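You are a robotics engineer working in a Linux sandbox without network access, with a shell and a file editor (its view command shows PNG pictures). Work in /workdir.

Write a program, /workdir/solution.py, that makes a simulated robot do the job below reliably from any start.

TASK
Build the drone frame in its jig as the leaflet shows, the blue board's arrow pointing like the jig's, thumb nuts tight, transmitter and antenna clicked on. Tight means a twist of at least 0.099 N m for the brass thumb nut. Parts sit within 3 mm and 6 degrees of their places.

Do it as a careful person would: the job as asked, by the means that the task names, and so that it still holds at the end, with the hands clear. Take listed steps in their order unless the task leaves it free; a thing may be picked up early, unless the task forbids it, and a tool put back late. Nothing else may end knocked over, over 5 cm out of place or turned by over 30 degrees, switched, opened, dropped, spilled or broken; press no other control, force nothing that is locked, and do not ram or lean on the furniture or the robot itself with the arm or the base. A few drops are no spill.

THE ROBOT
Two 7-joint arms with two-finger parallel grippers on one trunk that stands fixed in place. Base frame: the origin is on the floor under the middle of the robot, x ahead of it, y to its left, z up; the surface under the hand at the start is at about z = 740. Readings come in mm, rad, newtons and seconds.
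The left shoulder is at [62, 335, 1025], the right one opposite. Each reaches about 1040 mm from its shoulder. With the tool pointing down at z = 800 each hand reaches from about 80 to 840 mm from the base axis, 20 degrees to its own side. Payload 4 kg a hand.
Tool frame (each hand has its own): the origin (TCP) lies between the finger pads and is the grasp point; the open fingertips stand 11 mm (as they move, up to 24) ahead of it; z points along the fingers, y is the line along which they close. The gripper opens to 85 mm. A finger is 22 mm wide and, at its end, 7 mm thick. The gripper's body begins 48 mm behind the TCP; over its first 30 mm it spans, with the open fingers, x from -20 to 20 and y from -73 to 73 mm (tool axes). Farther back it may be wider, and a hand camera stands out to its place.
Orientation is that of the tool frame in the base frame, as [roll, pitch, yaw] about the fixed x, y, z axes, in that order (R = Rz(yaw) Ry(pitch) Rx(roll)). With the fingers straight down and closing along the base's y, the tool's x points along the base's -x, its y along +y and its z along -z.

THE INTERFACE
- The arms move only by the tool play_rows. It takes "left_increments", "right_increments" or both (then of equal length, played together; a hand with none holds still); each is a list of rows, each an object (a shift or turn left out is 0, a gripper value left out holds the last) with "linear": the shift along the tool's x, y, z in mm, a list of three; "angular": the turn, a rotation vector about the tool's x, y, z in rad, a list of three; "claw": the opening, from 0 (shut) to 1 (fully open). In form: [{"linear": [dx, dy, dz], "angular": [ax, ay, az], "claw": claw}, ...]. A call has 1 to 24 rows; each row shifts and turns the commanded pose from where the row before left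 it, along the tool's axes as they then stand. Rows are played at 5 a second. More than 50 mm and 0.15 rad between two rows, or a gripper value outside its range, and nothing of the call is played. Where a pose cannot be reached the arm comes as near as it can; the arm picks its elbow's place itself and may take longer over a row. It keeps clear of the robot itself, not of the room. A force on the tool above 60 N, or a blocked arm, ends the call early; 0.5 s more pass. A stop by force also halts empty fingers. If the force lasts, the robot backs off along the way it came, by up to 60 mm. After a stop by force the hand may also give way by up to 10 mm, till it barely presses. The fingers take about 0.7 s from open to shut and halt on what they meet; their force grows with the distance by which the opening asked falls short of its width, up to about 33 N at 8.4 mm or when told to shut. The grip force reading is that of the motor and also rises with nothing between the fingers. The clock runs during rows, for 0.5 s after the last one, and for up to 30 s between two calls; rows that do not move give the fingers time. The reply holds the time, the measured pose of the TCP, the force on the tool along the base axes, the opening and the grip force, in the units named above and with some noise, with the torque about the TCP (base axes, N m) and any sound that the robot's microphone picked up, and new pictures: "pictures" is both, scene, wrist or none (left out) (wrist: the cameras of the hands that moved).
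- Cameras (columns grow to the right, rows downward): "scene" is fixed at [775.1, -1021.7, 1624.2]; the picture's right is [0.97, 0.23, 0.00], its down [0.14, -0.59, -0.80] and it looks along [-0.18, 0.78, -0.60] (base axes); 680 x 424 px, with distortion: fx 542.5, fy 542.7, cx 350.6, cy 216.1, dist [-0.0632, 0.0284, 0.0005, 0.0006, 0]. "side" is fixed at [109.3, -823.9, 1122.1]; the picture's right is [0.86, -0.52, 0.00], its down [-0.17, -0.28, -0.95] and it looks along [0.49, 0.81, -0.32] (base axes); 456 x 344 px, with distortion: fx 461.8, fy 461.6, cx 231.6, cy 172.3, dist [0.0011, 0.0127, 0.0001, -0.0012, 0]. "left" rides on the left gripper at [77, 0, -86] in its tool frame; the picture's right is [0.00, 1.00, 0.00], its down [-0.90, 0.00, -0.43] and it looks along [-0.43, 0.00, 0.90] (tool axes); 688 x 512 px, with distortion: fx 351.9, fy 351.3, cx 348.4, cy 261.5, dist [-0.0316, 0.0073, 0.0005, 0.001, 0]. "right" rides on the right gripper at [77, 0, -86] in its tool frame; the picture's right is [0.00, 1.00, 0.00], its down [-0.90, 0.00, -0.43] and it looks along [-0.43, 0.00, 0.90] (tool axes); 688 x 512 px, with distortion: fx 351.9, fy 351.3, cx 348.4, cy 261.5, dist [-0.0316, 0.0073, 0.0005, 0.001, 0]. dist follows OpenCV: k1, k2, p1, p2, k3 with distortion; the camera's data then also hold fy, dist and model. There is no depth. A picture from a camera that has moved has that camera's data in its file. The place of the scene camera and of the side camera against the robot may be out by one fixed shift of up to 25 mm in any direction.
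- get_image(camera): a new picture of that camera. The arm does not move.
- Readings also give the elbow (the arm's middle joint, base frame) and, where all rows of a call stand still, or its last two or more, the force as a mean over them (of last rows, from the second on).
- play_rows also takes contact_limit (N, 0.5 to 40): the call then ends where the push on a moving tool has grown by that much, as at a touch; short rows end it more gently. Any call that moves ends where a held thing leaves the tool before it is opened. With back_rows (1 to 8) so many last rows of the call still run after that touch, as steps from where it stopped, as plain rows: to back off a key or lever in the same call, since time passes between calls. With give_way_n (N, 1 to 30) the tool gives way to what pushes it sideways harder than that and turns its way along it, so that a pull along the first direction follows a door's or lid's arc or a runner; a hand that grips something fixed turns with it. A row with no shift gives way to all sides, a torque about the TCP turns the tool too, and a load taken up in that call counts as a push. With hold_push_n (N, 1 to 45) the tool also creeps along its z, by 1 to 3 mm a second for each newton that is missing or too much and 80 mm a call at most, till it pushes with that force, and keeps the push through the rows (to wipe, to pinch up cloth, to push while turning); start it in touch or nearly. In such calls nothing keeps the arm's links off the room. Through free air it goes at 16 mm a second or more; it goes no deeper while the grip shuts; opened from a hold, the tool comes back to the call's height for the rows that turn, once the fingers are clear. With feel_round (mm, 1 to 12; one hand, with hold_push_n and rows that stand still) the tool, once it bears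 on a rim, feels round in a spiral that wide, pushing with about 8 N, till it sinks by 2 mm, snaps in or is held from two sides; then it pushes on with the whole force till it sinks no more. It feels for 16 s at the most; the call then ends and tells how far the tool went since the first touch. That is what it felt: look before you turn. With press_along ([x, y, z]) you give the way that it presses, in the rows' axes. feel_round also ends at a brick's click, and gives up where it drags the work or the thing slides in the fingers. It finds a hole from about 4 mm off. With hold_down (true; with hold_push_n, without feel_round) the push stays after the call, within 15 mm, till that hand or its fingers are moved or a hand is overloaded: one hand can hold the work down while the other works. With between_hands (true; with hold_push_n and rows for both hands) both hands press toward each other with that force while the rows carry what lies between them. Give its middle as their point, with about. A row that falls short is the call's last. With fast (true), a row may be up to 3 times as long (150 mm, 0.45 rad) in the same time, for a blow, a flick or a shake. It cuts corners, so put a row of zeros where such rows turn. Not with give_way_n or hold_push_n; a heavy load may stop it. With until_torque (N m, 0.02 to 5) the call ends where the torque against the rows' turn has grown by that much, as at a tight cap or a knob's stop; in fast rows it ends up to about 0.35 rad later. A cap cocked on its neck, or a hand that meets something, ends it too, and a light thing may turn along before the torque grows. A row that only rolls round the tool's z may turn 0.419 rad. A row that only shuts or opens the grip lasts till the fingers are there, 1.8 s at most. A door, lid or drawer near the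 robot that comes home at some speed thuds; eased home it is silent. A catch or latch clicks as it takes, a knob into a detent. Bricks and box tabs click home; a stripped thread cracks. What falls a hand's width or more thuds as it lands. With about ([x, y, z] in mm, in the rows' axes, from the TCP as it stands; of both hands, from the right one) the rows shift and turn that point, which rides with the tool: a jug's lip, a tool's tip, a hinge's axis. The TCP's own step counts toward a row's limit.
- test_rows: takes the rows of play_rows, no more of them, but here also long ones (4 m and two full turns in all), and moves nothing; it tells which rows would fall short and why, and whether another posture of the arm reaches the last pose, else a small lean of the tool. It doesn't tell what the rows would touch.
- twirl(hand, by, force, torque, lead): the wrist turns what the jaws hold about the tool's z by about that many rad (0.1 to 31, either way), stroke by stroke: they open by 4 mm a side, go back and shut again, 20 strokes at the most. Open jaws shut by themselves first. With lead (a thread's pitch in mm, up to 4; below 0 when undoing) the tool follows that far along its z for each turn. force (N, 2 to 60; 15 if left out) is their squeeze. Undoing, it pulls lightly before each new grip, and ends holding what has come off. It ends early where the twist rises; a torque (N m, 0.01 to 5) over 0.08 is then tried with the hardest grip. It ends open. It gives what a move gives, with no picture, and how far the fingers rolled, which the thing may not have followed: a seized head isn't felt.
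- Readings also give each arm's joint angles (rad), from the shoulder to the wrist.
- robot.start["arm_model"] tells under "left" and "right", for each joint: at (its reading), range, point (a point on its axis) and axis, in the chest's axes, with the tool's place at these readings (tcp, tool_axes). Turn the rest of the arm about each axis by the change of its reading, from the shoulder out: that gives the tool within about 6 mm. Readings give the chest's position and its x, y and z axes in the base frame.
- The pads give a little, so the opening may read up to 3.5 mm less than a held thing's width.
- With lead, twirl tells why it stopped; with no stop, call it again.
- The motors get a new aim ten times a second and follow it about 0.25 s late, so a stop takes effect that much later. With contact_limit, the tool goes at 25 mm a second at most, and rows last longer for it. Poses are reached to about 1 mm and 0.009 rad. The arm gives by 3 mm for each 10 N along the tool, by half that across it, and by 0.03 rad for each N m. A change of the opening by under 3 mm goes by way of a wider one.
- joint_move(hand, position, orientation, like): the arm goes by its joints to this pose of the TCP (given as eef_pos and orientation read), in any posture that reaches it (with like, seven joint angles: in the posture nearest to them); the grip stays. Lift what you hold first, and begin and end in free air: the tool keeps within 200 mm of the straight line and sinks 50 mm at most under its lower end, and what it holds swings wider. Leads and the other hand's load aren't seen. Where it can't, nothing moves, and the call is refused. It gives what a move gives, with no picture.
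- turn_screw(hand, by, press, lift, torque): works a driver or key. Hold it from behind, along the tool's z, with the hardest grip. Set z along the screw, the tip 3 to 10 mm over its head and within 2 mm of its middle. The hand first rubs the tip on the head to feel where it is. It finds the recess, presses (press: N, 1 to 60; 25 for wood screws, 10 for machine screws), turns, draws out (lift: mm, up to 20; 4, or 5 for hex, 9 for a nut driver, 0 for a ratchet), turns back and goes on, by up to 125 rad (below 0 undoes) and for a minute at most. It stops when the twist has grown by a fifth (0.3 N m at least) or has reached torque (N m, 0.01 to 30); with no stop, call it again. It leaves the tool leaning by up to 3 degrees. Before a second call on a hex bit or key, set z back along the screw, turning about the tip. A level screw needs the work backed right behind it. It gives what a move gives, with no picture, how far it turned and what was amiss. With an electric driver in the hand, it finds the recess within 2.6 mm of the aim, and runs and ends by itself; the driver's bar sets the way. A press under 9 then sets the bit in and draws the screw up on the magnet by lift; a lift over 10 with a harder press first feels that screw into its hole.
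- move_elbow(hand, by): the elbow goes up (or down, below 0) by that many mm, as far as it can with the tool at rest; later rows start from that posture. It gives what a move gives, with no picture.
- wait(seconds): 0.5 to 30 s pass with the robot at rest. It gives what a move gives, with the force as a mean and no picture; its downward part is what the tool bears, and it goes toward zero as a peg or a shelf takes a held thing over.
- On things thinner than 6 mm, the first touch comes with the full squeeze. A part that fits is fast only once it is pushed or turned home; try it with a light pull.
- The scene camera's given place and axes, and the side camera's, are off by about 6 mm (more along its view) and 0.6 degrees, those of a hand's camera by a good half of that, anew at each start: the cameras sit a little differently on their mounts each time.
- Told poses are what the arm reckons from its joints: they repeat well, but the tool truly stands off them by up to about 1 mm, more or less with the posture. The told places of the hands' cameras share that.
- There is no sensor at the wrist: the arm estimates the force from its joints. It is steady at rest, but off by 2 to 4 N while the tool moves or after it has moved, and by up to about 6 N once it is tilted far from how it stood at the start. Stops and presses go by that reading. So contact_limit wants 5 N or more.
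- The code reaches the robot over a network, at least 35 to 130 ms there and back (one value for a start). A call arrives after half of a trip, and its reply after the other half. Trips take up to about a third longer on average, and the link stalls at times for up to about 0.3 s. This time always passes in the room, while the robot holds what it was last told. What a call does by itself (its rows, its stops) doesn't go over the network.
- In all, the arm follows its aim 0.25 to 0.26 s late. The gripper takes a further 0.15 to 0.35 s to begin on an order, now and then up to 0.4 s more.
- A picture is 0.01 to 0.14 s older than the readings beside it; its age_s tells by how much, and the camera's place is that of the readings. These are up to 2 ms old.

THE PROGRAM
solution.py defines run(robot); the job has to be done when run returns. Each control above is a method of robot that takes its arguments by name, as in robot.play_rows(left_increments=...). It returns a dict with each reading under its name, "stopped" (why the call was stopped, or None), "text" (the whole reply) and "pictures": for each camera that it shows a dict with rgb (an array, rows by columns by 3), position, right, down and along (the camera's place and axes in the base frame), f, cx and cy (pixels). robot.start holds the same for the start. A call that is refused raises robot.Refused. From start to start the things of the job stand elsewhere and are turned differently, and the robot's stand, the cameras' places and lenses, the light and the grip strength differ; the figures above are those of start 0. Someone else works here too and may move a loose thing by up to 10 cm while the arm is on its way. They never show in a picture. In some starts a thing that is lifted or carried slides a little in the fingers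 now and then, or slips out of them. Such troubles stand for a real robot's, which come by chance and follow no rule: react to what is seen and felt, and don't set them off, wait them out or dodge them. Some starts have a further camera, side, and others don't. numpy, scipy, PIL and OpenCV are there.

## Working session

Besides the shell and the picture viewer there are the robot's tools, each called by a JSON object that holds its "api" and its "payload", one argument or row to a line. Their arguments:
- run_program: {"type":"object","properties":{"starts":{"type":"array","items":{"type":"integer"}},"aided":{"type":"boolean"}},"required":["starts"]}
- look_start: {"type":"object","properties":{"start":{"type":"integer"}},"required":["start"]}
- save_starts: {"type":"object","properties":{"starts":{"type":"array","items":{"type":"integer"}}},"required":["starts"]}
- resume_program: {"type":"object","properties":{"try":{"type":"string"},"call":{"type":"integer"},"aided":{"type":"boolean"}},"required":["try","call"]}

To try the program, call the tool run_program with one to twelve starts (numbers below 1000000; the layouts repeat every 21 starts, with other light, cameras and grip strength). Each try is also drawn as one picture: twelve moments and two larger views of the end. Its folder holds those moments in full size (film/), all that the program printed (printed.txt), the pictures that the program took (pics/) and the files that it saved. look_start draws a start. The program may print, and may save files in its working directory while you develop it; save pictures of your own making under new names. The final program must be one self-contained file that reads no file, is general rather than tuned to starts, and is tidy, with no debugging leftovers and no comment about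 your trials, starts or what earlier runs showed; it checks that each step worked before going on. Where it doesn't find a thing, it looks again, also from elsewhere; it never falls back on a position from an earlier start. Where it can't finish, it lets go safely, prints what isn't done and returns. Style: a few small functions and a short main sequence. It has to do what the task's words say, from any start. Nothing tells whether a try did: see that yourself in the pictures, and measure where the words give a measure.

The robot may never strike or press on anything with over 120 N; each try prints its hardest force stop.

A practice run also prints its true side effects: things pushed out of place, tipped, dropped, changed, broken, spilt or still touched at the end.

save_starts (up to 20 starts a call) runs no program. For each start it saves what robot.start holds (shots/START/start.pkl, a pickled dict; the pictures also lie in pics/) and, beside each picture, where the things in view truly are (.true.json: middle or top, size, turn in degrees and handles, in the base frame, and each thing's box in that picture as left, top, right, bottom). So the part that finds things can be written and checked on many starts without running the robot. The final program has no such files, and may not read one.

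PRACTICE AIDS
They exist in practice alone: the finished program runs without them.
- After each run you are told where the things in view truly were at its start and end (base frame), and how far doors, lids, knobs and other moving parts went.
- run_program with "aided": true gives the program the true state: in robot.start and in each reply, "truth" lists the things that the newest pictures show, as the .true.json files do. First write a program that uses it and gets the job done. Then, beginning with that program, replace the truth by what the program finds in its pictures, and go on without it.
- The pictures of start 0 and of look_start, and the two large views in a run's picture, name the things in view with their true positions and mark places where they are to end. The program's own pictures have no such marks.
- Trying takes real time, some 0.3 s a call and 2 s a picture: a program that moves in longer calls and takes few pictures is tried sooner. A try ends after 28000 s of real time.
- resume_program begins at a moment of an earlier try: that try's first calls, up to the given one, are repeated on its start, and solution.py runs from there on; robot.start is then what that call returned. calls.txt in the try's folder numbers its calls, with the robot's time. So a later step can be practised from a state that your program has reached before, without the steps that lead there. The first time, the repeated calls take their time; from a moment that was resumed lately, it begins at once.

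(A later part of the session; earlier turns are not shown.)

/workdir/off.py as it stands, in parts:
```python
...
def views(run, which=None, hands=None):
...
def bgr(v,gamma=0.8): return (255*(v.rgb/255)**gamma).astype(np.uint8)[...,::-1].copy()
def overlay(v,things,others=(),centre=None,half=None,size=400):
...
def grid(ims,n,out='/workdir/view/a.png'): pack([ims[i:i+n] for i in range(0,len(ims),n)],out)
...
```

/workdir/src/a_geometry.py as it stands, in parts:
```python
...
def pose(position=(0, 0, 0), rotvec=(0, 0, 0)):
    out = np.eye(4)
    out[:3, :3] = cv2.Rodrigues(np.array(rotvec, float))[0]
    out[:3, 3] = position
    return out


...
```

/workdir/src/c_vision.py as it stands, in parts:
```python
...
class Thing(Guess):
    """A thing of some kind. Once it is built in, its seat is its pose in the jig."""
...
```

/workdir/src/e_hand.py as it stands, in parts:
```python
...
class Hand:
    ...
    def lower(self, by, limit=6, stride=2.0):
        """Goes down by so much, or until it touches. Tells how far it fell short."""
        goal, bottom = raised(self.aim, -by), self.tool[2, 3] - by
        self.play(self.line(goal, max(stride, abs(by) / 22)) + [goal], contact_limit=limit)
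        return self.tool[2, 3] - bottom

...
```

{"api": "run_program", "payload": {
  "starts": [130,129,137,139]
}}

```text
start 130: the program ran to its end; ended at 1466 s after 828 calls; force stops 0; side effects: none; picture: runs/016_start130/film.png
truly, at the start (base frame, mm): bottom plate middle [398.0, 44.0, 765.0], turned 76.0 degrees; middle plate middle [511.0, 206.0, 763.0], turned 100.0 degrees; top plate middle [672.0, 200.0, 754.0], turned -91.0 degrees; orange motor arm middle [460.0, -238.0, 757.0], turned 27.0 degrees; orange motor arm middle [556.0, -523.0, 757.0], turned -153.0 degrees; silver motor arm middle [590.0, -266.0, 757.0], turned 75.0 degrees; silver motor arm middle [665.0, -290.0, 757.0], turned -95.0 degrees; purple spacer middle [321.0, -441.0, 755.0], turned 142.0 degrees; purple spacer middle [372.0, -398.0, 755.0], turned 4.0 degrees; purple spacer middle [528.0, -325.0, 755.0], turned 158.0 degrees; purple spacer middle [499.0, -319.0, 755.0], turned -102.0 degrees; red speed controller middle [581.0, 376.0, 754.0], turned -85.0 degrees; blue flight controller middle [863.0, 284.0, 744.0], turned -62.0 degrees; orange camera middle [750.0, 227.0, 750.0], turned 11.0 degrees; brass thumb nut middle [741.0, -202.0, 745.0], turned 7.0 degrees; brass thumb nut middle [810.0, -410.0, 745.0], turned -19.0 degrees
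truly, at the end (base frame, mm): bottom plate middle [588.0, -50.0, 789.0], turned 90.0 degrees; middle plate middle [589.0, -50.0, 783.0], turned -90.0 degrees; top plate middle [589.0, -50.0, 805.0], turned -90.0 degrees; orange motor arm middle [536.0, -119.0, 784.0], turned -139.0 degrees; orange motor arm middle [640.0, -118.0, 784.0], turned -40.0 degrees; silver motor arm middle [538.0, 21.0, 784.0], turned 137.0 degrees; silver motor arm middle [641.0, 19.0, 784.0], turned 40.0 degrees; purple spacer middle [568.0, -8.0, 789.0], turned -179.0 degrees; purple spacer middle [567.0, -92.0, 788.0], turned 45.0 degrees; purple spacer middle [609.0, -92.0, 789.0], turned 166.0 degrees; purple spacer middle [610.0, -8.0, 789.0], turned -92.0 degrees; red speed controller middle [589.0, -50.0, 777.0], turned 0.0 degrees; blue flight controller middle [589.0, -50.0, 785.0], turned -90.0 degrees; orange camera middle [589.0, -104.0, 784.0], turned -91.0 degrees; brass thumb nut middle [567.0, -92.0, 811.0], turned -67.0 degrees; brass thumb nut middle [567.0, -8.0, 813.0], turned -171.0 degrees

start 129: the program ran to its end; ended at 1759 s after 1066 calls; force stops 0; side effects: none; picture: runs/016_start129/film.png
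truly, at the start (base frame, mm): bottom plate middle [398.0, 135.0, 770.0], turned -28.0 degrees; middle plate middle [394.0, 369.0, 751.0], turned -99.0 degrees; top plate middle [721.0, 332.0, 754.0], turned -97.0 degrees; orange motor arm middle [655.0, -123.0, 757.0], turned -116.0 degrees; orange motor arm middle [317.0, -49.0, 757.0], turned 44.0 degrees; silver motor arm middle [363.0, -210.0, 757.0], turned 51.0 degrees; silver motor arm middle [743.0, 179.0, 757.0], turned 95.0 degrees; purple spacer middle [813.0, -210.0, 755.0], turned 94.0 degrees; purple spacer middle [481.0, -374.0, 755.0], turned -69.0 degrees; purple spacer middle [665.0, 14.0, 764.0], turned -8.0 degrees; purple spacer middle [443.0, -221.0, 755.0], turned -3.0 degrees; red speed controller middle [446.0, 490.0, 754.0], turned -88.0 degrees; blue flight controller middle [760.0, 515.0, 744.0], turned 72.0 degrees; orange camera middle [683.0, 495.0, 750.0], turned -172.0 degrees; brass thumb nut middle [687.0, -308.0, 753.0], turned -61.0 degrees; brass thumb nut middle [745.0, -132.0, 745.0], turned -53.0 degrees
truly, at the end (base frame, mm): bottom plate middle [588.0, 100.0, 789.0], turned -90.0 degrees; middle plate middle [588.0, 100.0, 783.0], turned -90.0 degrees; top plate middle [588.0, 100.0, 806.0], turned 90.0 degrees; orange motor arm middle [641.0, 32.0, 784.0], turned -39.0 degrees; orange motor arm middle [536.0, 31.0, 784.0], turned -139.0 degrees; silver motor arm middle [537.0, 170.0, 784.0], turned 138.0 degrees; silver motor arm middle [640.0, 170.0, 784.0], turned 41.0 degrees; purple spacer middle [609.0, 59.0, 789.0], turned 102.0 degrees; purple spacer middle [609.0, 143.0, 788.0], turned -20.0 degrees; purple spacer middle [567.0, 142.0, 789.0], turned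 -22.0 degrees; purple spacer middle [567.0, 58.0, 789.0], turned 32.0 degrees; red speed controller middle [589.0, 101.0, 777.0], turned -90.0 degrees; blue flight controller middle [589.0, 101.0, 785.0], turned -90.0 degrees; orange camera middle [588.0, 46.0, 784.0], turned -89.0 degrees; brass thumb nut middle [567.0, 142.0, 813.0], turned 124.0 degrees; brass thumb nut middle [609.0, 58.0, 812.0], turned -23.0 degrees
Not finished, as the antenna is not in its place. Still to fit: antenna

start 137: the program ran to its end; ended at 1722 s after 983 calls; force stops 0; side effects: none; picture: runs/016_start137/film.png
truly, at the start (base frame, mm): bottom plate middle [634.0, 304.0, 777.0], turned -79.0 degrees; middle plate middle [498.0, 64.0, 757.0], turned -102.0 degrees; top plate middle [696.0, 344.0, 754.0], turned -74.0 degrees; orange motor arm middle [476.0, -119.0, 757.0], turned 34.0 degrees; orange motor arm middle [665.0, -168.0, 757.0], turned -92.0 degrees; silver motor arm middle [588.0, -203.0, 757.0], turned -99.0 degrees; silver motor arm middle [714.0, -191.0, 757.0], turned -89.0 degrees; purple spacer middle [778.0, -233.0, 755.0], turned 99.0 degrees; purple spacer middle [637.0, -309.0, 763.0], turned 53.0 degrees; purple spacer middle [778.0, -385.0, 755.0], turned 91.0 degrees; purple spacer middle [358.0, -215.0, 755.0], turned 174.0 degrees; red speed controller middle [556.0, 465.0, 754.0], turned -82.0 degrees; blue flight controller middle [391.0, 257.0, 744.0], turned -9.0 degrees; orange camera middle [796.0, 429.0, 750.0], turned -128.0 degrees; brass thumb nut middle [505.0, -352.0, 753.0], turned 120.0 degrees; brass thumb nut middle [687.0, 137.0, 754.0], turned 52.0 degrees
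truly, at the end (base frame, mm): bottom plate middle [638.0, 50.0, 789.0], turned -90.0 degrees; middle plate middle [638.0, 50.0, 783.0], turned -90.0 degrees; top plate middle [638.0, 50.0, 806.0], turned -90.0 degrees; orange motor arm middle [692.0, -17.0, 784.0], turned -39.0 degrees; orange motor arm middle [587.0, -19.0, 784.0], turned -139.0 degrees; silver motor arm middle [587.0, 121.0, 784.0], turned 138.0 degrees; silver motor arm middle [689.0, 121.0, 784.0], turned 44.0 degrees; purple spacer middle [659.0, 92.0, 789.0], turned 150.0 degrees; purple spacer middle [617.0, 8.0, 788.0], turned 90.0 degrees; purple spacer middle [617.0, 92.0, 789.0], turned 140.0 degrees; purple spacer middle [659.0, 9.0, 789.0], turned -135.0 degrees; red speed controller middle [639.0, 51.0, 777.0], turned -90.0 degrees; blue flight controller middle [638.0, 50.0, 785.0], turned -90.0 degrees; orange camera middle [638.0, -4.0, 784.0], turned -90.0 degrees; brass thumb nut middle [617.0, 8.0, 811.0], turned -69.0 degrees; brass thumb nut middle [659.0, 8.0, 813.0], turned -123.0 degrees

start 139: the program ran to its end; ended at 2045 s after 1092 calls; force stops 0; side effects: none; picture: runs/016_start139/film.png
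truly, at the start (base frame, mm): bottom plate middle [438.0, 294.0, 771.0], turned -158.0 degrees; middle plate middle [647.0, 249.0, 763.0], turned -103.0 degrees; top plate middle [725.0, 291.0, 754.0], turned -89.0 degrees; orange motor arm middle [456.0, 129.0, 757.0], turned 12.0 degrees; orange motor arm middle [414.0, 31.0, 757.0], turned -46.0 degrees; silver motor arm middle [610.0, -191.0, 757.0], turned 68.0 degrees; silver motor arm middle [752.0, -166.0, 757.0], turned 170.0 degrees; purple spacer middle [745.0, -254.0, 755.0], turned 132.0 degrees; purple spacer middle [423.0, -386.0, 755.0], turned 43.0 degrees; purple spacer middle [476.0, -92.0, 755.0], turned -88.0 degrees; purple spacer middle [442.0, -242.0, 755.0], turned 72.0 degrees; red speed controller middle [552.0, 466.0, 754.0], turned -102.0 degrees; blue flight controller middle [595.0, 372.0, 744.0], turned -102.0 degrees; orange camera middle [872.0, 397.0, 750.0], turned 157.0 degrees; brass thumb nut middle [471.0, -353.0, 745.0], turned 20.0 degrees; brass thumb nut middle [731.0, -342.0, 753.0], turned 51.0 degrees
truly, at the end (base frame, mm): bottom plate middle [638.0, 50.0, 789.0], turned -90.0 degrees; middle plate middle [638.0, 50.0, 783.0], turned 91.0 degrees; top plate middle [638.0, 51.0, 805.0], turned -89.0 degrees; orange motor arm middle [586.0, -18.0, 784.0], turned -140.0 degrees; orange motor arm middle [692.0, -17.0, 784.0], turned -38.0 degrees; silver motor arm middle [584.0, 117.0, 784.0], turned 143.0 degrees; silver motor arm middle [689.0, 121.0, 784.0], turned 43.0 degrees; purple spacer middle [617.0, 92.0, 789.0], turned -179.0 degrees; purple spacer middle [659.0, 9.0, 789.0], turned 90.0 degrees; purple spacer middle [617.0, 9.0, 789.0], turned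 -90.0 degrees; purple spacer middle [659.0, 93.0, 789.0], turned 108.0 degrees; red speed controller middle [638.0, 50.0, 777.0], turned -179.0 degrees; blue flight controller middle [639.0, 50.0, 785.0], turned -89.0 degrees; orange camera middle [638.0, -4.0, 789.0], turned -91.0 degrees; brass thumb nut middle [617.0, 8.0, 811.0], turned -74.0 degrees; brass thumb nut middle [617.0, 92.0, 812.0], turned 121.0 degrees
```

```bash
cd /workdir; for s in 130 129 137 139; do echo == $s; G='TROUBLE|heard' W=400 ./lg $s | sed -E 's/\[[^]]*\]//g; s/the commanded pose.*one//' | cut -c1-170; done; G='STEP 16' ./lg 130
```

```text
== 130
397.3 . r 6 {cl: 8}  g28.0 F {'heard': 'snap'}
1433.6 . l 6 {cl: 8}  g16.0 F {'heard': 'snap'}
== 129
142.2 TROUBLE the fingers do not get round the spacer
193.7 TROUBLE the fingers missed the spacer
495.7 . l 6 {cl: 8}  g28.0 F {'heard': 'snap'}
684.8 . l 19  g0.0 F stopped in row 13 (left hand): the held thing left the tool; '}
684.8 TROUBLE the left arm does not get there
915.8 . l 12  g0.0 F stopped in row 9 (left hand): the held thing left the tool; '}
915.8 TROUBLE the left arm does not get there
1576.7 TROUBLE the antenna is not where it was
1596.8 TROUBLE the antenna is not where it was
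1615.2 TROUBLE the antenna is not where it was
1633.5 TROUBLE the antenna is not where it was
1653.7 TROUBLE the antenna is not where it was
1684.5 . r 24  g0.0 F {'heard': 'thud'}
1685.3 TROUBLE the right arm does not get there
1706.3 TROUBLE the antenna cannot be gripped
1742.7 TROUBLE the fingers do not get round the antenna
== 137
384.4 TROUBLE the right arm does not get there
505.5 . l 6 {cl: 8}  g28.4 F {'heard': 'snap'}
1557.5 TROUBLE the antenna is not where it was
1689.6 . l 6 {cl: 8}  g15.8 F {'heard': 'snap'}
== 139
336.4 TROUBLE the right arm does not get there
366.4 TROUBLE the right arm does not get there
900.7 . l 15  g1.3 F stopped in row 6 (left hand): the held thing left the tool; '}
900.7 TROUBLE the left arm does not get there
929.2 TROUBLE the fingers missed the top plate
960.8 TROUBLE the fingers missed the top plate
989.7 TROUBLE the fingers missed the top plate
1018.9 TROUBLE the fingers missed the top plate
1053.6 TROUBLE the fingers missed the top plate
2012.5 . l 2 {hp: 10, fr: 3}  g15.7 F stopped in row 2 (left hand): it sank and bears again, or is held from two sides; '}
865.8 STEP 16 nut cpu 90
```

```bash
cd /workdir && W=420 ./lg 130 880 1130 | sed -E "s/'stopped: [^']*'//" | head -60
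```

```text
886.5 . r 5 {cl: 6} [733.00 -73.80 767.40 y74.9 l-0.0,-0.1] g26.9 F[0.2, -0.9, 2.0]
887.8 grasped [-0.34, 0.0, 0.23]
892.2 # picture 114
892.2 held (-0.14 -0.04 0.05 -0.03 0.64 0.00) [0.52, 0.49]
892.2 off (-0.20 0.55 -8.28 0.29 0.68 0.19)
894.3 # picture 115
894.3 held (0.02 -0.01 0.02 0.00 0.31 -0.00) [0.52, 0.48]
894.3 off (-0.01 -0.02 0.07 0.12 0.32 0.17)
897.5 . r 7 {cl: 8} [609.70 -7.40 836.70 y22.4 l-0.0,1.0] g15.7 F[-0.1, -1.8, -0.1] TOUCH7"}
897.5 short nut 3.83 (-0.28 -0.12 -3.83 -0.29 0.07 0.05)
898.3 # picture 116
959.5 . r twirl {'by': 31, 'lead': 0.7, 'torque': 0.15} [609.00 -7.00 834.90 y-148.0 l0.3,1.1] g24.1 F[0.0, 0.1, -0.4] {'fingers rolled': 15.533, 'strokes': 6}
959.5 text [time: 959.5, fingers rolled: 15.533, strokes: 6]
960.3 # picture 117
1030.5 . r twirl {'by': 31, 'lead': 0.7, 'torque': 0.15} [609.70 -7.80 832.50 y-148.8 l0.3,1.5] g23.2 F[-1.2, -1.4, -2.4] {'fingers rolled': 15.708, 'strokes': 6}
1030.5 text [time: 1030.5, fingers rolled: 15.708, strokes: 6]
1031.2 # picture 118
1034.4 # picture 119
1034.4 seated nut (-0.20 0.09 -0.07 0.18 -0.59 -0.00) 0.68
1034.4 STEP 17 nut cpu 93
1041.2 # picture 120
1041.2 located <nut [812.97 -409.98 738.21 y131.5 t-1.7,-15.1]> 0.79 [0.78, 0.66]
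1046.5 # picture 121
1046.5 located <nut [810.06 -409.80 739.06 y131.5 t-0.0,0.0]> 0.62 [0.64, 0.68]
1050.9 . r 5 {cl: 6} [806.70 -409.70 767.50 y-3.6 l-0.5,-11.3] g27.2 F[-0.2, -0.7, -0.1]
1052.3 grasped [-0.44, 0.0, 0.44]
1063.1 . r 11 {cl: 6} [417.40 -2.10 767.80 y45.0 l8.2,-8.0] g14.8 F[-2.1, -0.9, 0.5] TOUCH11"}
1067.9 # picture 122
1067.9 located <nut [419.31 0.02 739.23 y180.0 t-0.0,-0.0]> 0.67 [0.68, 0.70]
1072.7 # picture 123
1072.7 located <nut [419.14 0.21 739.67 y180.0 t0.0,-0.0]> 0.70 [0.73, 0.76]
1078.6 . r 5 {cl: 6} [419.50 -0.40 767.10 y44.8 l-0.1,-0.1] g27.7 F[0.9, 0.1, 1.1]
1079.9 grasped [-0.18, 0.0, 0.12]
1085.5 # picture 124
1085.5 held (0.02 -0.05 -0.03 -0.02 0.43 0.00) [0.49, 0.46]
1085.5 off (0.78 -0.46 -6.64 -0.11 0.08 -0.20)
1087.6 # picture 125
1087.6 held (0.09 0.01 -0.02 -0.02 0.36 0.00) [0.50, 0.47]
1087.6 off (-0.33 0.02 0.02 -0.22 0.41 -0.20)
1096.5 . r 7 {cl: 8} [567.00 -7.40 836.90 y21.8 l-0.0,1.0] g14.8 F[0.2, -0.1, -0.8] TOUCH7"}
1096.5 short nut 3.98 (0.37 0.03 -3.98 -0.21 -0.22 0.24)
1097.3 # picture 126
1114.5 . r 2 {hp: 10, fr: 3} [566.40 -7.20 834.10 y21.6 l0.1,0.7] g14.8 F[0.7, 3.2, 6.9] {'the right went': [-0.7, 0.2, -2.6]}
1115.7 . r 3 {cl: 8} [566.40 -7.30 834.00 y21.6 l0.1,0.7] g14.8 F[-0.5, 2.2, 11.3]
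1115.7 short nut 1.08 (0.79 -0.14 -1.08 -0.36 0.15 0.47)
1116.4 # picture 127
```

```bash
cd /workdir && for s in 130 129 137 139; do echo == $s; G='twirl|short nut|seated nut' W=500 ./lg $s | sed -E "s/\{'by.*0.15\} \[[0-9.-]+ [0-9.-]+//; s/ F\[[^]]*\]//; s/(short nut [0-9.-]+).*/\1/; s/'fingers rolled'/r/; s/'strokes'/s/" | cut -c1-260; done
```

```text
== 130
787.4 short nut 6.56
800.2 short nut 0.85
862.1 . r twirl  831.20 y-157.8 l-0.3,-0.8] g22.7 {r: 15.708, s: 6}
865.8 seated nut (0.53 -0.23 0.77 0.24 -0.24 -0.00) 0.71
897.5 short nut 3.83
959.5 . r twirl  834.90 y-148.0 l0.3,1.1] g24.1 {r: 15.533, s: 6}
1030.5 . r twirl  832.50 y-148.8 l0.3,1.5] g23.2 {r: 15.708, s: 6}
1034.4 seated nut (-0.20 0.09 -0.07 0.18 -0.59 -0.00) 0.68
1096.5 short nut 3.98
1115.7 short nut 1.08
1179.0 . r twirl  831.20 y-148.4 l0.2,0.8] g22.7 {r: 15.533, s: 6}
1183.0 seated nut (0.27 0.42 0.73 0.11 -0.11 -0.00) 0.63
1211.3 short nut 4.13
1274.9 . r twirl  833.70 y-167.6 l0.1,1.0] g23.2 {r: 15.882, s: 6}
1346.3 . r twirl  832.30 y-167.9 l0.6,0.8] g23.2 {r: 15.708, s: 6}
1386.8 . r twirl  831.40 y-139.4 l0.6,0.5] g23.2 it turns too hard, or the strokes slip, at about 0.12 N m {r: 5.585, s: 4}
1390.5 seated nut (-0.26 0.14 -0.43 0.30 -0.12 -0.00) 0.65
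== 129
959.1 short nut 3.07
967.6 short nut 2.95
1029.8 . r twirl  834.10 y-135.4 l-0.2,-0.3] g22.8 {r: 15.708, s: 6}
1101.7 . r twirl  832.30 y-135.6 l0.4,0.6] g22.8 {r: 15.708, s: 6}
1105.8 seated nut (0.20 -0.17 -0.27 0.33 -0.29 -0.00) 0.63
1142.2 short nut 3.39
1205.0 . l twirl  837.00 y157.3 l-0.4,-0.8] g22.8 {r: 15.708, s: 6}
1278.2 . l twirl  835.30 y156.8 l-1.3,-0.5] g22.8 {r: 15.708, s: 6}
1327.5 . l twirl  835.20 y-52.2 l-1.3,-0.5] g22.8 the twist at the wrist rose to the torque asked for {r: 6.51, s: 5}
1340.6 . l twirl  835.30 y-57.7 l-1.3,-0.3] g22.8 the twist at the wrist rose to the torque asked for {r: 0.035, s: 2}
1344.7 seated nut (0.37 -0.01 -0.27 0.26 0.20 0.00) 0.75
1384.0 short nut 2.22
1392.7 short nut 1.80
1454.4 . r twirl  835.70 y-124.2 l0.3,0.4] g22.8 {r: 15.533, s: 6}
1458.4 seated nut (0.74 0.60 0.95 0.12 0.05 0.00) 0.58
1499.0 short nut 1.64
1561.5 . r twirl  835.40 y-134.9 l-1.1,2.0] g22.8 {r: 15.708, s: 6}
1565.6 seated nut (0.81 0.68 0.76 0.10 0.09 0.00) 0.58
== 137
890.6 short nut 6.69
909.8 short nut 1.15
971.8 . l twirl  833.10 y168.7 l1.0,1.6] g22.8 {r: 15.533, s: 6}
975.7 seated nut (0.80 0.10 0.77 -0.18 -0.20 0.00) 0.70
1041.2 short nut 3.38
1104.4 . l twirl  834.30 y167.3 l1.8,2.9] g22.8 {r: 15.533, s: 6}
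1176.2 . l twirl  831.80 y167.1 l2.2,2.9] g22.8 {r: 15.708, s: 6}
1180.1 seated nut (0.26 -0.18 -0.17 -0.12 -0.38 -0.00) 0.69
1212.2 short nut 7.36
1231.3 short nut 1.56
1294.0 . l twirl  831.30 y156.6 l-0.6,0.2] g22.8 {r: 15.708, s: 6}
1297.9 seated nut (0.75 -0.23 0.70 -0.15 -0.19 -0.00) 0.70
1336.8 short nut 6.18
1399.3 . r twirl  837.30 y-148.0 l-0.1,0.2] g22.8 {r: 15.533, s: 6}
1470.4 . r twirl  836.80 y-138.4 l0.2,0.0] g22.8 {r: 15.533, s: 6}
1532.9 . r twirl  836.20 y4.4 l0.6,0.2] g22.8 the twist at the wrist rose to the torque asked for {r: 9.652, s: 6}
1545.6 . r twirl  836.20 y-1.1 l0.6,0.2] g22.8 the twist at the wrist rose to the torque asked for {r: 0.035, s: 2}
1549.7 seated nut (-0.40 0.01 -0.62 -0.04 -0.49 0.00) 0.67
== 139
1142.7 short nut 3.91
1152.1 short nut 3.60
1215.0 . r twirl  834.50 y-138.3 l-0.1,-0.8] g25.0 {r: 15.359, s: 6}
1286.8 . r twirl  833.30 y-138.5 l-0.3,-1.0] g25.0 {r: 15.708, s: 6}
1290.5 seated nut (0.04 0.28 -0.29 0.14 -0.28 0.00) 0.66
1360.6 short nut 3.30
1422.9 . l twirl  835.60 y156.9 l-0.1,-0.3] g24.0 {r: 15.708, s: 6}
1494.2 . l twirl  834.60 y156.6 l0.2,0.3] g23.0 {r: 15.708, s: 6}
1545.3 . l twirl  833.90 y-23.9 l0.5,0.0] g23.0 the twist at the wrist rose to the torque asked for {r: 7.034, s: 5}
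1549.3 seated nut (-0.01 0.04 -0.64 -0.10 -0.02 -0.00) 0.72
1587.2 short nut 3.95
1599.5 short nut 3.24
1661.6 . r twirl  837.00 y-126.6 l1.0,-0.7] g24.0 {r: 15.533, s: 6}
1733.7 . r twirl  836.20 y-126.9 l0.5,-0.6] g22.7 {r: 15.708, s: 6}
1737.6 seated nut (0.14 0.18 0.24 0.42 -0.13 0.00) 0.67
1766.1 short nut 4.49
1828.3 . r twirl  835.10 y-138.0 l0.0,0.6] g24.0 {r: 15.359, s: 6}
1900.2 . r twirl  833.30 y-137.8 l0.8,0.3] g23.0 {r: 15.708, s: 6}
1943.1 . r twirl  833.00 y-134.7 l0.6,0.2] g23.0 the twist at the wrist rose to the torque asked for {r: 6.126, s: 4}
1964.4 . r twirl  833.30 y38.3 l0.6,0.2] g24.0 the twist at the wrist rose to the torque asked for {r: 0.035, s: 2}
1968.3 seated nut (-0.25 -0.18 -0.77 0.01 -0.21 -0.00) 0.70
```

```bash
cd /workdir
Q=1 V=2 W=250 ./lg 137 372 386 | tail -7; echo; Q=1 V=2 W=250 ./lg 139 322 338 | tail -6;  Q=1 V=2 W=250 ./lg 139 355 367 | tail -5; echo; G='STEP' ./lg 139 | tr '\n' ';'
```

```text
379.0 . r 5 {cl: 6} [491.80 48.60 773.80 y78.0 l-0.4,-7.4] e(-0.29 -0.03 0.26 -0.06 0.05 0.00) g45.2 F[-2.4, 1.7, 0.1] q[0.7, 0.9, -0.2, 1.5, 0.4, 0.8, 0.3]
380.9 . r 2 [491.80 48.60 773.90 y78.0 l-0.4,-7.4] e(-0.29 -0.03 0.36 -0.06 0.05 0.00) g34.0 F[-2.7, 1.3, 1.4] q[0.7, 0.9, -0.2, 1.5, 0.4, 0.8, 0.3]
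380.9 grasped [-0.12, -0.0, -0.35]
381.6 . r 1 [492.00 48.50 803.90 y78.0 l-0.4,-7.4] e(-0.09 -0.13 0.36 -0.06 0.05 0.00) g34.0 F[-2.2, 0.6, -0.6] q[0.7, 0.8, -0.2, 1.4, 0.3, 0.8, 0.3]
384.4 . r 10 [638.70 32.60 859.50 y90.2 l-0.2,0.4] e(0.04 -0.60 7.46 -0.01 0.44 -0.01) g0.0 F[0.0, 1.2, -2.1] q[0.5, 1.1, -0.3, 0.6, 0.3, 1.4, 0.9] stopped in row 10 (right hand): the held thing left the tool; the commanded pose is now the measured o
384.4 TROUBLE the right arm does not get there
385.1 . l 1 [500.30 502.60 940.90 y0.0 l0.1,-0.0] e(0.30 -0.22 0.20 0.13 0.00 -0.05) g21.4 F[-0.5, 0.8, 0.3] q[-0.3, 0.5, 0.1, 1.6, -0.0, 1.1, 0.4]

334.5 . r 2 [599.60 -217.90 764.40 y67.9 l0.0,0.1] e(0.21 0.16 1.72 0.03 0.04 0.04) g12.5 F[-0.9, -0.2, 4.5] q[0.2, 0.9, 0.1, 1.5, -0.1, 0.8, 1.0]
334.5 grasped [0.24, 0.0, 0.62]
335.3 . r 1 [599.00 -217.70 792.50 y67.9 l-0.0,0.2] e(-0.39 0.36 -0.18 -0.03 0.19 0.04) g12.8 F[0.0, 0.3, 0.1] q[0.2, 0.8, 0.1, 1.4, -0.1, 0.9, 1.0]
336.4 . r 16 [601.90 -217.30 844.50 y67.9 l0.1,-0.5] e(-6.28 -317.73 -3.76 0.38 -0.27 -72.32) g0.0 F[-0.4, -0.6, 4.0] q[0.2, 0.8, 0.1, 1.4, -0.1, 1.0, 1.0] stopped in row 4 (right hand): the held thing left the tool; the commanded pose is now the mea
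336.4 TROUBLE the right arm does not get there
337.2 . l 1 [500.30 502.90 940.60 y0.0 l0.1,-0.0] e(0.86 -0.21 -0.10 0.17 0.09 -0.02) g21.8 F[-0.5, -0.3, 0.2] q[-0.2, 0.5, 0.3, 1.6, -0.1, 1.1, 0.5]
363.5 . r 2 [602.80 -224.00 764.20 y72.8 l-0.0,-0.1] e(0.32 0.33 0.92 -0.05 -0.06 0.21) g12.5 F[0.4, 0.7, 4.4] q[0.2, 0.9, 0.0, 1.4, -0.0, 0.8, 1.1]
363.5 grasped [0.63, 0.0, 1.07]
364.4 . r 1 [602.50 -224.20 793.70 y72.7 l-0.1,0.1] e(0.02 0.13 0.42 -0.12 0.10 0.09) g12.5 F[-0.8, 0.6, 0.4] q[0.2, 0.8, 0.0, 1.4, -0.0, 0.9, 1.1]
366.4 . r 16 [602.50 -150.80 871.20 y87.6 l0.3,0.0] e(-5.38 -251.48 23.38 0.24 0.18 -52.61) g0.0 F[-1.0, 1.9, 0.6] q[0.3, 0.8, -0.0, 1.3, 0.0, 1.1, 1.2] stopped in row 7 (right hand): the held thing left the tool; the commanded pose is now the measur
366.4 TROUBLE the right arm does not get there

100.5 STEP 0 bottom plate cpu 38;162.9 STEP 1 orange arm cpu 40;200.9 STEP 2 orange arm cpu 42;243.1 STEP 3 silver arm cpu 44;317.2 STEP 4 silver arm cpu 48;434.3 STEP 5 middle plate cpu 54;476.9 STEP 6 transmitter cpu 57;553.5 STEP 7 red board cpu 59;592.0 STEP 8 blue board cpu 61;628.2 STEP 9 spacer cpu 63;671.5 STEP 10 spacer cpu 65;710.5 STEP 11 spacer cpu 67;752.6 STEP 12 spacer cpu 69;789.8 STEP 13 camera cpu 71;881.2 STEP 14 top plate cpu 75;1105.9 STEP 15 nut cpu 88;1290.5 STEP 16 nut cpu 91;1549.3 STEP 17 nut cpu 96;1737.6 STEP 18 nut cpu 100;1968.3 STEP 19 antenna cpu 104;
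```

```bash
cd /workdir && for s in 129 137 139; do echo == $s; G='again \[|left the tool|thud' W=110 ./lg $s | sed -E 's/ e\(.*//' | cut -c1-90; done; W=150 ./lg 139 815 882 | grep -v picture
```

```text
== 129
157.6 again [<spacer [665.38 13.39 748.65 y-71.2 t-1.4,-0.6]>]
205.0 again [<spacer [665.39 13.53 748.63 y-122.0 t-1.0,-0.9]>]
684.8 . l 19 [531.40 -29.00 870.30 y-39.4 l0.1,-0.2] g0.0 F[1.8, 2.0, 0.4] stopped in row 
699.8 again [<spacer [484.88 -132.91 739.07 y-39.3 t-0.8,0.7]>]
915.8 . l 12 [529.40 34.50 870.20 y-32.2 l0.3,0.3] g0.0 F[3.2, 2.1, -0.3] stopped in row 9
926.0 again [<nut [422.07 0.54 739.97 y-81.3 t-1.7,-0.9]>]
1588.8 again [<antenna [854.05 -237.15 739.71 y-29.3 t0.2,-0.6]>]
1606.8 again [<antenna [853.69 -237.08 739.92 y11.4 t0.1,-0.3]>]
1625.3 again [<antenna [853.69 -236.98 739.99 y-14.2 t0.3,-0.5]>]
1645.5 again [<antenna [853.87 -236.86 740.12 y-154.2 t0.3,-0.7]>]
1663.8 again [<antenna [853.86 -236.89 739.66 y-126.6 t0.3,-0.5]>]
1684.5 . r 24 [415.60 -5.00 846.50 y45.2 l16.4,-16.1] g0.0 F[-1.4, -2.2, -0.7] {'heard': '
1685.3 . r 1 [415.60 -5.40 846.60 y45.2 l16.3,-16.2] g0.0 F[-1.1, -2.5, -0.8] stopped in r
1696.5 again [<antenna [438.45 -7.29 745.79 y47.4 t14.5,-86.2]>]
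1721.6 again [<antenna [438.38 -7.50 745.75 y10.9 t14.2,-86.7]>]
1759.4 again [<antenna [438.39 -7.28 745.54 y36.6 t14.2,-86.0]>]
== 137
384.4 . r 10 [638.70 32.60 859.50 y90.2 l-0.2,0.4] g0.0 F[0.0, 1.2, -2.1] stopped in row 1
400.8 again [<middle plate [580.12 24.75 770.44 y-79.2 t0.0,0.7]>]
1005.7 . r 11 {cl: 6} [443.50 -1.40 780.80 y44.8 l8.1,-8.2] g0.0 F[-1.5, 2.7, -0.2] stoppe
1566.7 again []
== 139
336.4 . r 16 [601.90 -217.30 844.50 y67.9 l0.1,-0.5] g0.0 F[-0.4, -0.6, 4.0] stopped in ro
348.7 again [<silver arm [599.01 -235.61 739.96 y72.7 t0.2,-0.1]>]
366.4 . r 16 [602.50 -150.80 871.20 y87.6 l0.3,0.0] g0.0 F[-1.0, 1.9, 0.6] stopped in row 
378.8 again [<silver arm [582.47 -274.04 746.87 y70.6 t-3.9,1.0]>]
900.7 . l 15 [713.80 256.20 870.50 y-89.2 l-0.2,-0.1] g1.3 F[-0.5, -1.1, 0.4] stopped in r
911.6 again [<top plate [712.97 261.39 752.41 y81.4 t0.3,0.3]>]
941.6 again [<top plate [723.20 260.55 751.99 y83.0 t12.4,0.6]>]
973.6 again [<top plate [727.62 259.21 751.53 y86.3 t11.8,0.7]>]
1002.5 again [<top plate [735.84 259.13 751.09 y-89.4 t11.7,0.6]>]
1031.9 again [<top plate [743.34 258.93 750.89 y-87.8 t11.5,0.5]>]
1066.4 again [<top plate [752.18 255.98 749.41 y94.7 t10.1,1.3]>]
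819.7 . l 11 {cl: 6} [434.60 -40.20 771.40 y-45.0 l-16.3,-16.2] g32.6 F[2.6, -0.4, 2.6] TOUCH11"}
824.7 located <camera [455.10 -60.29 740.03 y135.2 t0.0,-0.0]> 0.70 [0.70, 0.72]
828.7 located <camera [454.94 -60.36 739.94 y135.2 t0.0,-0.0]> 0.71 [0.71, 0.74]
832.4 . l 5 {cl: 6} [454.50 -60.40 763.90 y-44.7 l0.1,-0.0] g70.4 F[1.5, -1.6, 1.2]
834.3 grasped [-0.29, 0.0, 0.33]
840.8 held (-0.88 0.01 0.36 0.08 -0.28 0.21) [0.60, 0.58]
840.8 off (0.58 0.61 -6.05 0.09 -0.43 0.24)
848.4 held (-0.20 -0.01 0.15 0.10 -0.25 0.04) [0.61, 0.57]
848.4 off (0.63 -0.62 -0.01 0.06 -0.13 0.15)
852.3 . l 18 {cl: 8} [638.90 8.60 827.80 y90.2 l0.7,-0.4] g58.9 F[1.2, -2.5, 2.2] TOUCH6"}
852.3 short camera 29.31 (-0.49 0.09 -29.31 -0.16 0.15 0.17)
866.9 . l 2 {hp: 10, fr: 3} [638.30 8.30 800.60 y89.0 l-0.3,-0.8] g58.9 F[-1.6, 0.7, 3.3] stopped in row 2 (left hand): it sank and bears again, or is
868.1 . l 3 {cl: 8} [638.40 8.30 800.40 y89.1 l-0.4,-0.9] g58.9 F[-3.4, 2.4, 9.0]
868.1 short camera 1.93 (-0.17 0.86 -1.93 0.93 0.60 1.25)
876.6 . l 2 {hp: 16, fr: 3} [637.50 8.40 800.10 y88.2 l-0.6,-1.6] g58.9 F[1.1, -1.2, 1.5] stopped in row 2 (left hand): it sank and bears again, or is
877.8 . l 3 {cl: 8} [637.60 8.40 799.80 y88.3 l-0.7,-1.7] g58.9 F[-1.1, 0.2, 7.5]
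877.8 short camera 1.34 (0.30 0.88 -1.34 1.18 1.40 2.05)
881.2 seated camera (-0.32 -0.25 3.00 -3.75 -0.40 -0.28) 0.45
881.2 STEP 14 top plate cpu 75
```

```bash
cd /workdir && W=170 V=2 ./lg 139 1040 1106 | grep -v "picture\|measured\| l 1 \| r 1 "; G=picture ./lg 139 860 882;  G=picture ./lg 129 1565 1760 | tr '\n' ' '; G=picture ./lg 137 384 400
```

```text
1040.8 . l 5 [743.70 248.80 801.10 y-88.0 l11.6,0.1] e(0.28 0.03 0.48 0.14 -0.08 -0.17) g67.2 F[1.9, -1.5, -0.4]
1041.6 located <top plate [743.46 258.93 750.37 y-87.9 t11.5,0.2]> 0.87 [0.86, 0.27]
1041.6 plan <top plate [743.46 258.93 750.37 y-87.9 t11.5,0.2]> -0.54 left [0.00 0.00 16.06 y0.0 l-0.0,-0.0] True 1
1043.2 . l 2 [743.80 248.90 800.90 y-88.0 l11.5,0.1] e(0.16 0.14 0.50 0.02 -0.09 -0.20) g67.2 F[1.4, -0.6, -0.4]
1047.8 . l 5 {cl: 6} [743.10 255.70 767.00 y-87.6 l11.3,0.4] e(-0.24 -0.18 1.45 -0.17 0.10 0.20) g67.5 F[-0.1, -0.6, 4.7]
1053.6 . l 2 [745.90 253.50 776.80 y-87.9 l11.1,-0.4] e(2.56 -2.38 11.25 -0.32 -0.58 -0.16) g0.0 F[-0.1, -1.9, 15.3]
1053.6 TROUBLE the fingers missed the top plate
1056.0 . l 2 [745.70 253.30 778.10 y-87.8 l11.1,-0.3] e(2.36 -2.58 12.55 -0.32 -0.58 -0.05) g9.9 F[1.1, -0.6, 0.9]
1057.2 . l 3 [742.70 255.70 870.30 y-87.9 l11.3,0.2] e(-0.64 -0.18 0.30 -0.17 -0.02 -0.11) g9.9 F[0.1, 0.5, 3.1]
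1061.3 . l 14 [694.80 203.70 917.70 y0.4 l-0.1,-0.1] e(-0.32 -0.51 -0.36 -0.09 -0.11 0.40) g85.1 F[0.7, 0.4, 0.6]
1063.5 . l 4 [694.30 314.60 918.00 y0.0 l-0.3,0.1] e(-0.82 0.39 -0.06 -0.32 0.11 0.00) g85.1 F[1.2, 0.3, 1.9]
1065.7 . l 3 [747.70 260.80 914.70 y-0.0 l-0.1,-5.6] e(0.15 -0.25 -0.14 0.45 0.08 0.01) g85.1 F[1.9, 0.7, 2.6]
1066.4 again [<top plate [752.18 255.98 749.41 y94.7 t10.1,1.3]>]
1066.4 plan <top plate [752.18 255.98 749.41 y94.7 t10.1,1.3]> 0.43 left [0.00 0.00 16.06 y180.0 l0.0,-0.0] True 1
1070.4 . l 13 [648.50 247.30 869.50 y-85.3 l10.2,1.3] e(0.14 0.30 -0.50 0.12 -0.05 0.00) g85.1 F[-0.2, -0.1, 2.3]
1071.1 located <top plate [752.21 255.64 749.70 y94.6 t10.3,0.8]> 0.83 [0.83, 0.36]
1071.1 plan <top plate [752.21 255.64 749.70 y94.6 t10.3,0.8]> -0.37 left [0.00 0.00 16.06 y180.0 l0.0,-0.0] True 1
1073.1 . l 2 [648.70 247.60 869.90 y-85.2 l10.3,1.1] e(0.24 0.39 0.25 0.08 -0.20 0.08) g67.2 F[1.3, 0.0, 1.6]
1074.9 . l 5 [753.80 247.20 800.50 y-85.4 l10.3,0.7] e(0.90 0.72 0.58 0.01 -0.10 -0.01) g67.2 F[0.6, 0.4, 0.3]
1075.7 located <top plate [752.21 255.74 749.49 y94.6 t10.3,0.7]> 0.86 [0.87, 0.30]
1075.7 plan <top plate [752.21 255.74 749.49 y94.6 t10.3,0.7]> -0.43 left [0.00 0.00 16.06 y180.0 l0.0,-0.0] True 1
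1077.2 . l 2 [752.50 246.40 799.60 y-85.5 l10.3,0.7] e(-0.31 -0.22 -0.12 0.00 0.00 -0.10) g67.2 F[1.6, 0.9, -0.5]
1079.7 . l 5 {cl: 6} [751.90 252.70 764.80 y-85.5 l10.3,0.7] e(-0.39 -0.13 -0.66 -0.00 0.05 -0.07) g67.2 F[1.1, -1.8, -0.6]
1081.9 . l 2 [751.80 252.70 765.00 y-85.5 l10.3,0.7] e(-0.49 -0.13 -0.46 -0.00 0.05 -0.07) g56.0 F[1.2, -0.3, -0.2]
1081.9 grasped [0.17, 0.0, 0.26]
1086.0 . l 14 [638.10 49.80 840.30 y-90.5 l-0.2,-0.1] e(-0.17 -0.02 1.12 -0.17 0.03 -0.17) g56.0 F[0.2, -0.5, 1.8]
1086.8 held (0.03 0.02 -0.05 -0.24 -0.07 -0.01) [0.73, 0.69]
1086.8 off (-0.46 0.33 -8.55 0.15 -0.09 0.74)
1094.3 held (-0.03 -0.02 0.04 -0.04 -0.02 -0.00) [0.74, 0.70]
1094.3 off (0.33 -0.43 0.52 -0.09 0.27 0.06)
1102.8 . l 8 {cl: 8} [637.90 49.80 819.60 y-89.7 l0.0,-0.4] e(0.31 -0.02 1.62 -0.03 -0.05 -0.10) g56.0 F[-0.8, -0.8, 3.4]
1102.8 short top plate 0.08 (-0.21 0.30 -0.08 0.01 0.06 0.13)
1104.2 . l 2 [638.00 49.80 817.60 y-89.7 l0.0,-0.4] e(0.41 -0.02 -0.38 -0.03 -0.05 -0.10) g65.6 F[0.9, -2.0, 0.5]
1105.1 . l 2 [637.20 50.40 862.60 y-89.7 l0.0,-0.4] e(-0.39 0.58 -0.38 -0.03 -0.05 -0.10) g65.6 F[0.7, 1.4, 1.2]
1105.9 seated top plate (-0.18 0.03 0.14 -0.15 -0.00 0.44) 0.81
1105.9 STEP 15 nut cpu 88
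1105.9 plan <nut [507.73 -235.51 739.20 y-145.3 t0.9,-1.2]> 0.21 right [0.00 0.00 27.55 y157.5 l0.0,-0.0] True 1
868.8 # picture 114
881.2 # picture 115
1565.6 # picture 162 1572.2 # picture 163 1576.7 # picture 164 1582.3 # picture 165 1586.1 # picture 166 1588.8 # picture 167 1592.6 # picture 168 1596.8 # picture 169 1601.6 # picture 170 1604.1 # picture 171 1606.8 # picture 172 1610.9 # picture 173 1615.2 # picture 174 1620.3 # picture 175 1622.6 # picture 176 1625.3 # picture 177 1629.1 # picture 178 1633.5 # picture 179 1640.5 # picture 180 1642.8 # picture 181 1645.5 # picture 182 1649.1 # picture 183 1653.7 # picture 184 1658.6 # picture 185 1661.1 # picture 186 1663.8 # picture 187 1667.4 # picture 188 1671.8 # picture 189 1692.1 # picture 190 1694.4 # picture 191 1696.5 # picture 192 1706.3 # picture 193 1717.2 # picture 194 1719.5 # picture 195 1721.6 # picture 196 1732.0 # picture 197 1737.1 # picture 198 1755.0 # picture 199 1757.2 # picture 200 1759.4 # picture 201 395.0 # picture 55
398.1 # picture 56
```

```bash
cd /workdir && export OMP_NUM_THREADS=1 OPENBLAS_NUM_THREADS=1 && G='located <antenna' ./lg 129 1565 1600;  G='located <antenna|held' ./lg 130 1390 1500; python - <<'E'
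from off import *
ims=[]
A=Thing('antenna',pose((853.8,-237,739.8)))
for v in views('016_start129',[163,164,167]): ims.append(overlay(v,[],centre=A.middle,half=90,size=330))
A=Thing('antenna',pose((438.4,-7.4,745.7),np.radians([14.3,-86.3,0])))
for v in views('016_start129',[192,198]): ims.append(overlay(v,[A] if len(ims)==3 else [],centre=A.middle,half=70 if len(ims)==3 else 150,size=330))
for v in views('016_start139',[113,114,115]): ims.append(cv2.resize(bgr(v)[170:470,194:494],(330,330)))
grid(ims,4)
E
```

```text
1572.2 located <antenna [854.41 -237.02 737.15 y-75.7 t0.0,-0.0]> 0.34 [0.33, 0.36]
1576.7 located <antenna [853.22 -237.10 739.30 y-75.7 t0.0,-0.0]> 0.26 [0.28, 0.29]
1592.6 located <antenna [854.35 -236.92 737.79 y-29.3 t0.0,-0.0]> 0.40 [0.40, 0.42]
1596.8 located <antenna [853.30 -237.01 739.42 y-29.3 t0.0,-0.0]> 0.24 [0.30, 0.33]
1401.4 located <antenna [364.95 -240.73 736.46 y13.3 t0.0,-0.0]> 0.45 [0.44, 0.46]
1406.6 located <antenna [363.94 -242.69 738.98 y13.3 t0.0,0.0]> 0.37 [0.39, 0.42]
1419.9 held (-0.36 0.10 0.08 0.09 0.06 -0.00) [0.44, 0.44]
1427.8 held (-0.11 -0.05 0.10 0.09 -0.01 -0.00) [0.46, 0.44]
```

View /workdir/view/a.png

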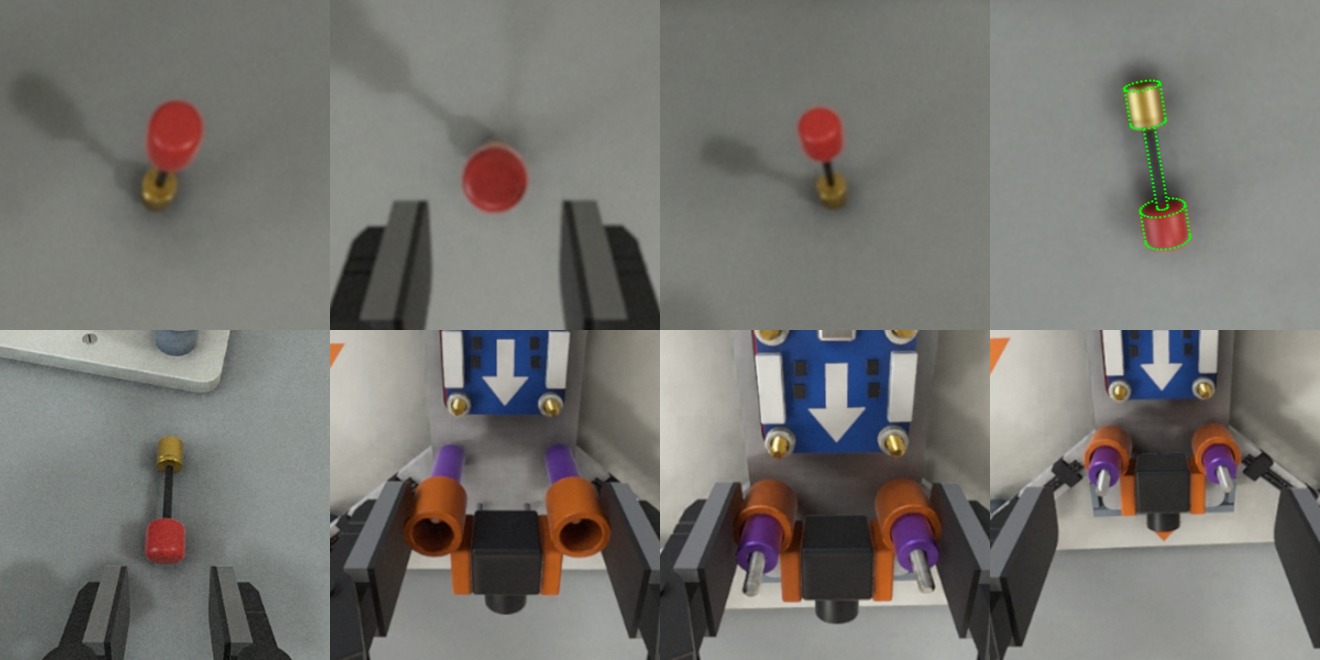

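```bash
cd /workdir
V=2 W=200 ./lg 129 120 240 | grep "plan\|located\|cl\|TROUBLE\| 2 \[" | sed -E 's/ e\([^)]*\)//' | awk 'NR%1==0' | grep -v "g85\|g2[12]\.[0-9] F\[[^]]*\]$" | cut -c1-150 | head -30
```

```text
130.4 located <spacer [664.97 15.05 748.82 y-60.3 t-0.6,-1.3]> 0.70 [0.70, 0.69]
130.4 plan <spacer [664.97 15.05 748.82 y-60.3 t-0.6,-1.3]> 2.02 right [0.00 0.00 39.60 y180.0 l0.0,-0.0] False 1
135.3 located <spacer [664.77 15.17 748.60 y-60.3 t0.0,-0.0]> 0.58 [0.69, 0.70]
135.3 plan <spacer [664.77 15.17 748.60 y-60.3 t0.0,-0.0]> 2.28 right [0.00 0.00 39.60 y180.0 l0.0,-0.0] False 1
142.2 TROUBLE the fingers do not get round the spacer
157.6 plan <nut [544.24 39.00 749.48 y147.7 t0.5,-3.4]> 2.94 left [0.00 0.00 27.55 y157.5 l0.0,-0.0] False 2
161.8 located <nut [544.19 38.61 749.04 y147.7 t-0.8,-3.7]> 0.76 [0.75, 0.75]
161.8 plan <nut [544.19 38.61 749.04 y147.7 t-0.8,-3.7]> 1.93 left [0.00 0.00 27.55 y157.5 l0.0,-0.0] False 1
164.0 . l 2 [435.80 74.80 869.70 y-55.0 l0.4,-3.1] g26.7 F[0.1, 0.8, 1.7]
166.5 located <nut [543.97 38.31 749.33 y147.8 t-1.4,-3.6]> 0.74 [0.78, 0.78]
166.5 plan <nut [543.97 38.31 749.33 y147.8 t-1.4,-3.6]> 1.92 left [0.00 0.00 27.55 y157.5 l0.0,-0.0] False 1
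168.1 . l 2 [539.30 40.00 811.50 y-54.9 l-1.4,-3.8] g26.7 F[1.3, 0.8, 0.0]
170.4 . l 5 {cl: 6} [542.30 39.00 776.90 y-54.8 l-1.3,-3.5] g26.7 F[2.0, 0.4, 0.6]
171.8 . l 2 [542.30 39.00 777.00 y-54.8 l-1.3,-3.5] g14.8 F[1.8, 0.2, 0.6]
178.6 . l 11 {cl: 6} [420.20 -0.20 768.10 y-44.9 l-0.0,0.1] g14.8 F[1.8, -0.1, 1.8] TOUCH11"}
179.9 . l 2 [420.20 -0.20 768.10 y-44.9 l-0.0,0.1] g23.9 F[2.1, -0.2, 1.2]
180.9 . l 2 [420.30 0.20 813.30 y-44.9 l-0.0,0.1] g23.9 F[1.3, -0.3, -0.9]
180.9 plan <spacer [665.38 13.39 748.65 y-71.2 t-1.4,-0.6]> 2.92 left [0.00 0.00 39.60 y22.5 l-0.0,-0.0] False 2
183.5 located <spacer [665.49 14.47 748.36 y-71.2 t-0.3,-0.7]> 0.72 [0.72, 0.70]
183.5 plan <spacer [665.49 14.47 748.36 y-71.2 t-0.3,-0.7]> 1.90 left [0.00 0.00 39.60 y22.5 l-0.0,-0.0] False 1
188.3 located <spacer [665.14 14.37 748.46 y-71.2 t-0.0,-0.0]> 0.66 [0.74, 0.74]
188.3 plan <spacer [665.14 14.37 748.46 y-71.2 t-0.0,-0.0]> 1.90 left [0.00 0.00 39.60 y22.5 l-0.0,-0.0] False 1
193.7 . l 2 [665.10 14.20 787.60 y-48.6 l-0.2,0.1] g17.6 F[0.9, 1.0, 0.8]
193.7 TROUBLE the fingers missed the spacer
195.1 . l 2 [665.10 14.20 787.60 y-48.6 l-0.2,0.1] g26.5 F[0.9, 1.2, 0.7]
196.0 . l 2 [664.70 14.10 870.80 y-48.7 l0.0,-0.3] g26.5 F[1.4, 0.9, -1.0]
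205.0 plan <spacer [665.39 13.53 748.63 y-122.0 t-1.0,-0.9]> 2.94 left [0.00 0.00 39.60 y90.0 l-0.0,-0.0] False 1
209.9 located <spacer [665.17 14.43 747.86 y-122.0 t-0.0,-0.0]> 0.67 [0.68, 0.69]
209.9 plan <spacer [665.17 14.43 747.86 y-122.0 t-0.0,-0.0]> 2.17 left [0.00 0.00 39.60 y90.0 l-0.0,-0.0] False 1
214.7 located <spacer [664.96 14.02 748.58 y-122.0 t-0.0,-0.0]> 0.67 [0.71, 0.72]
```

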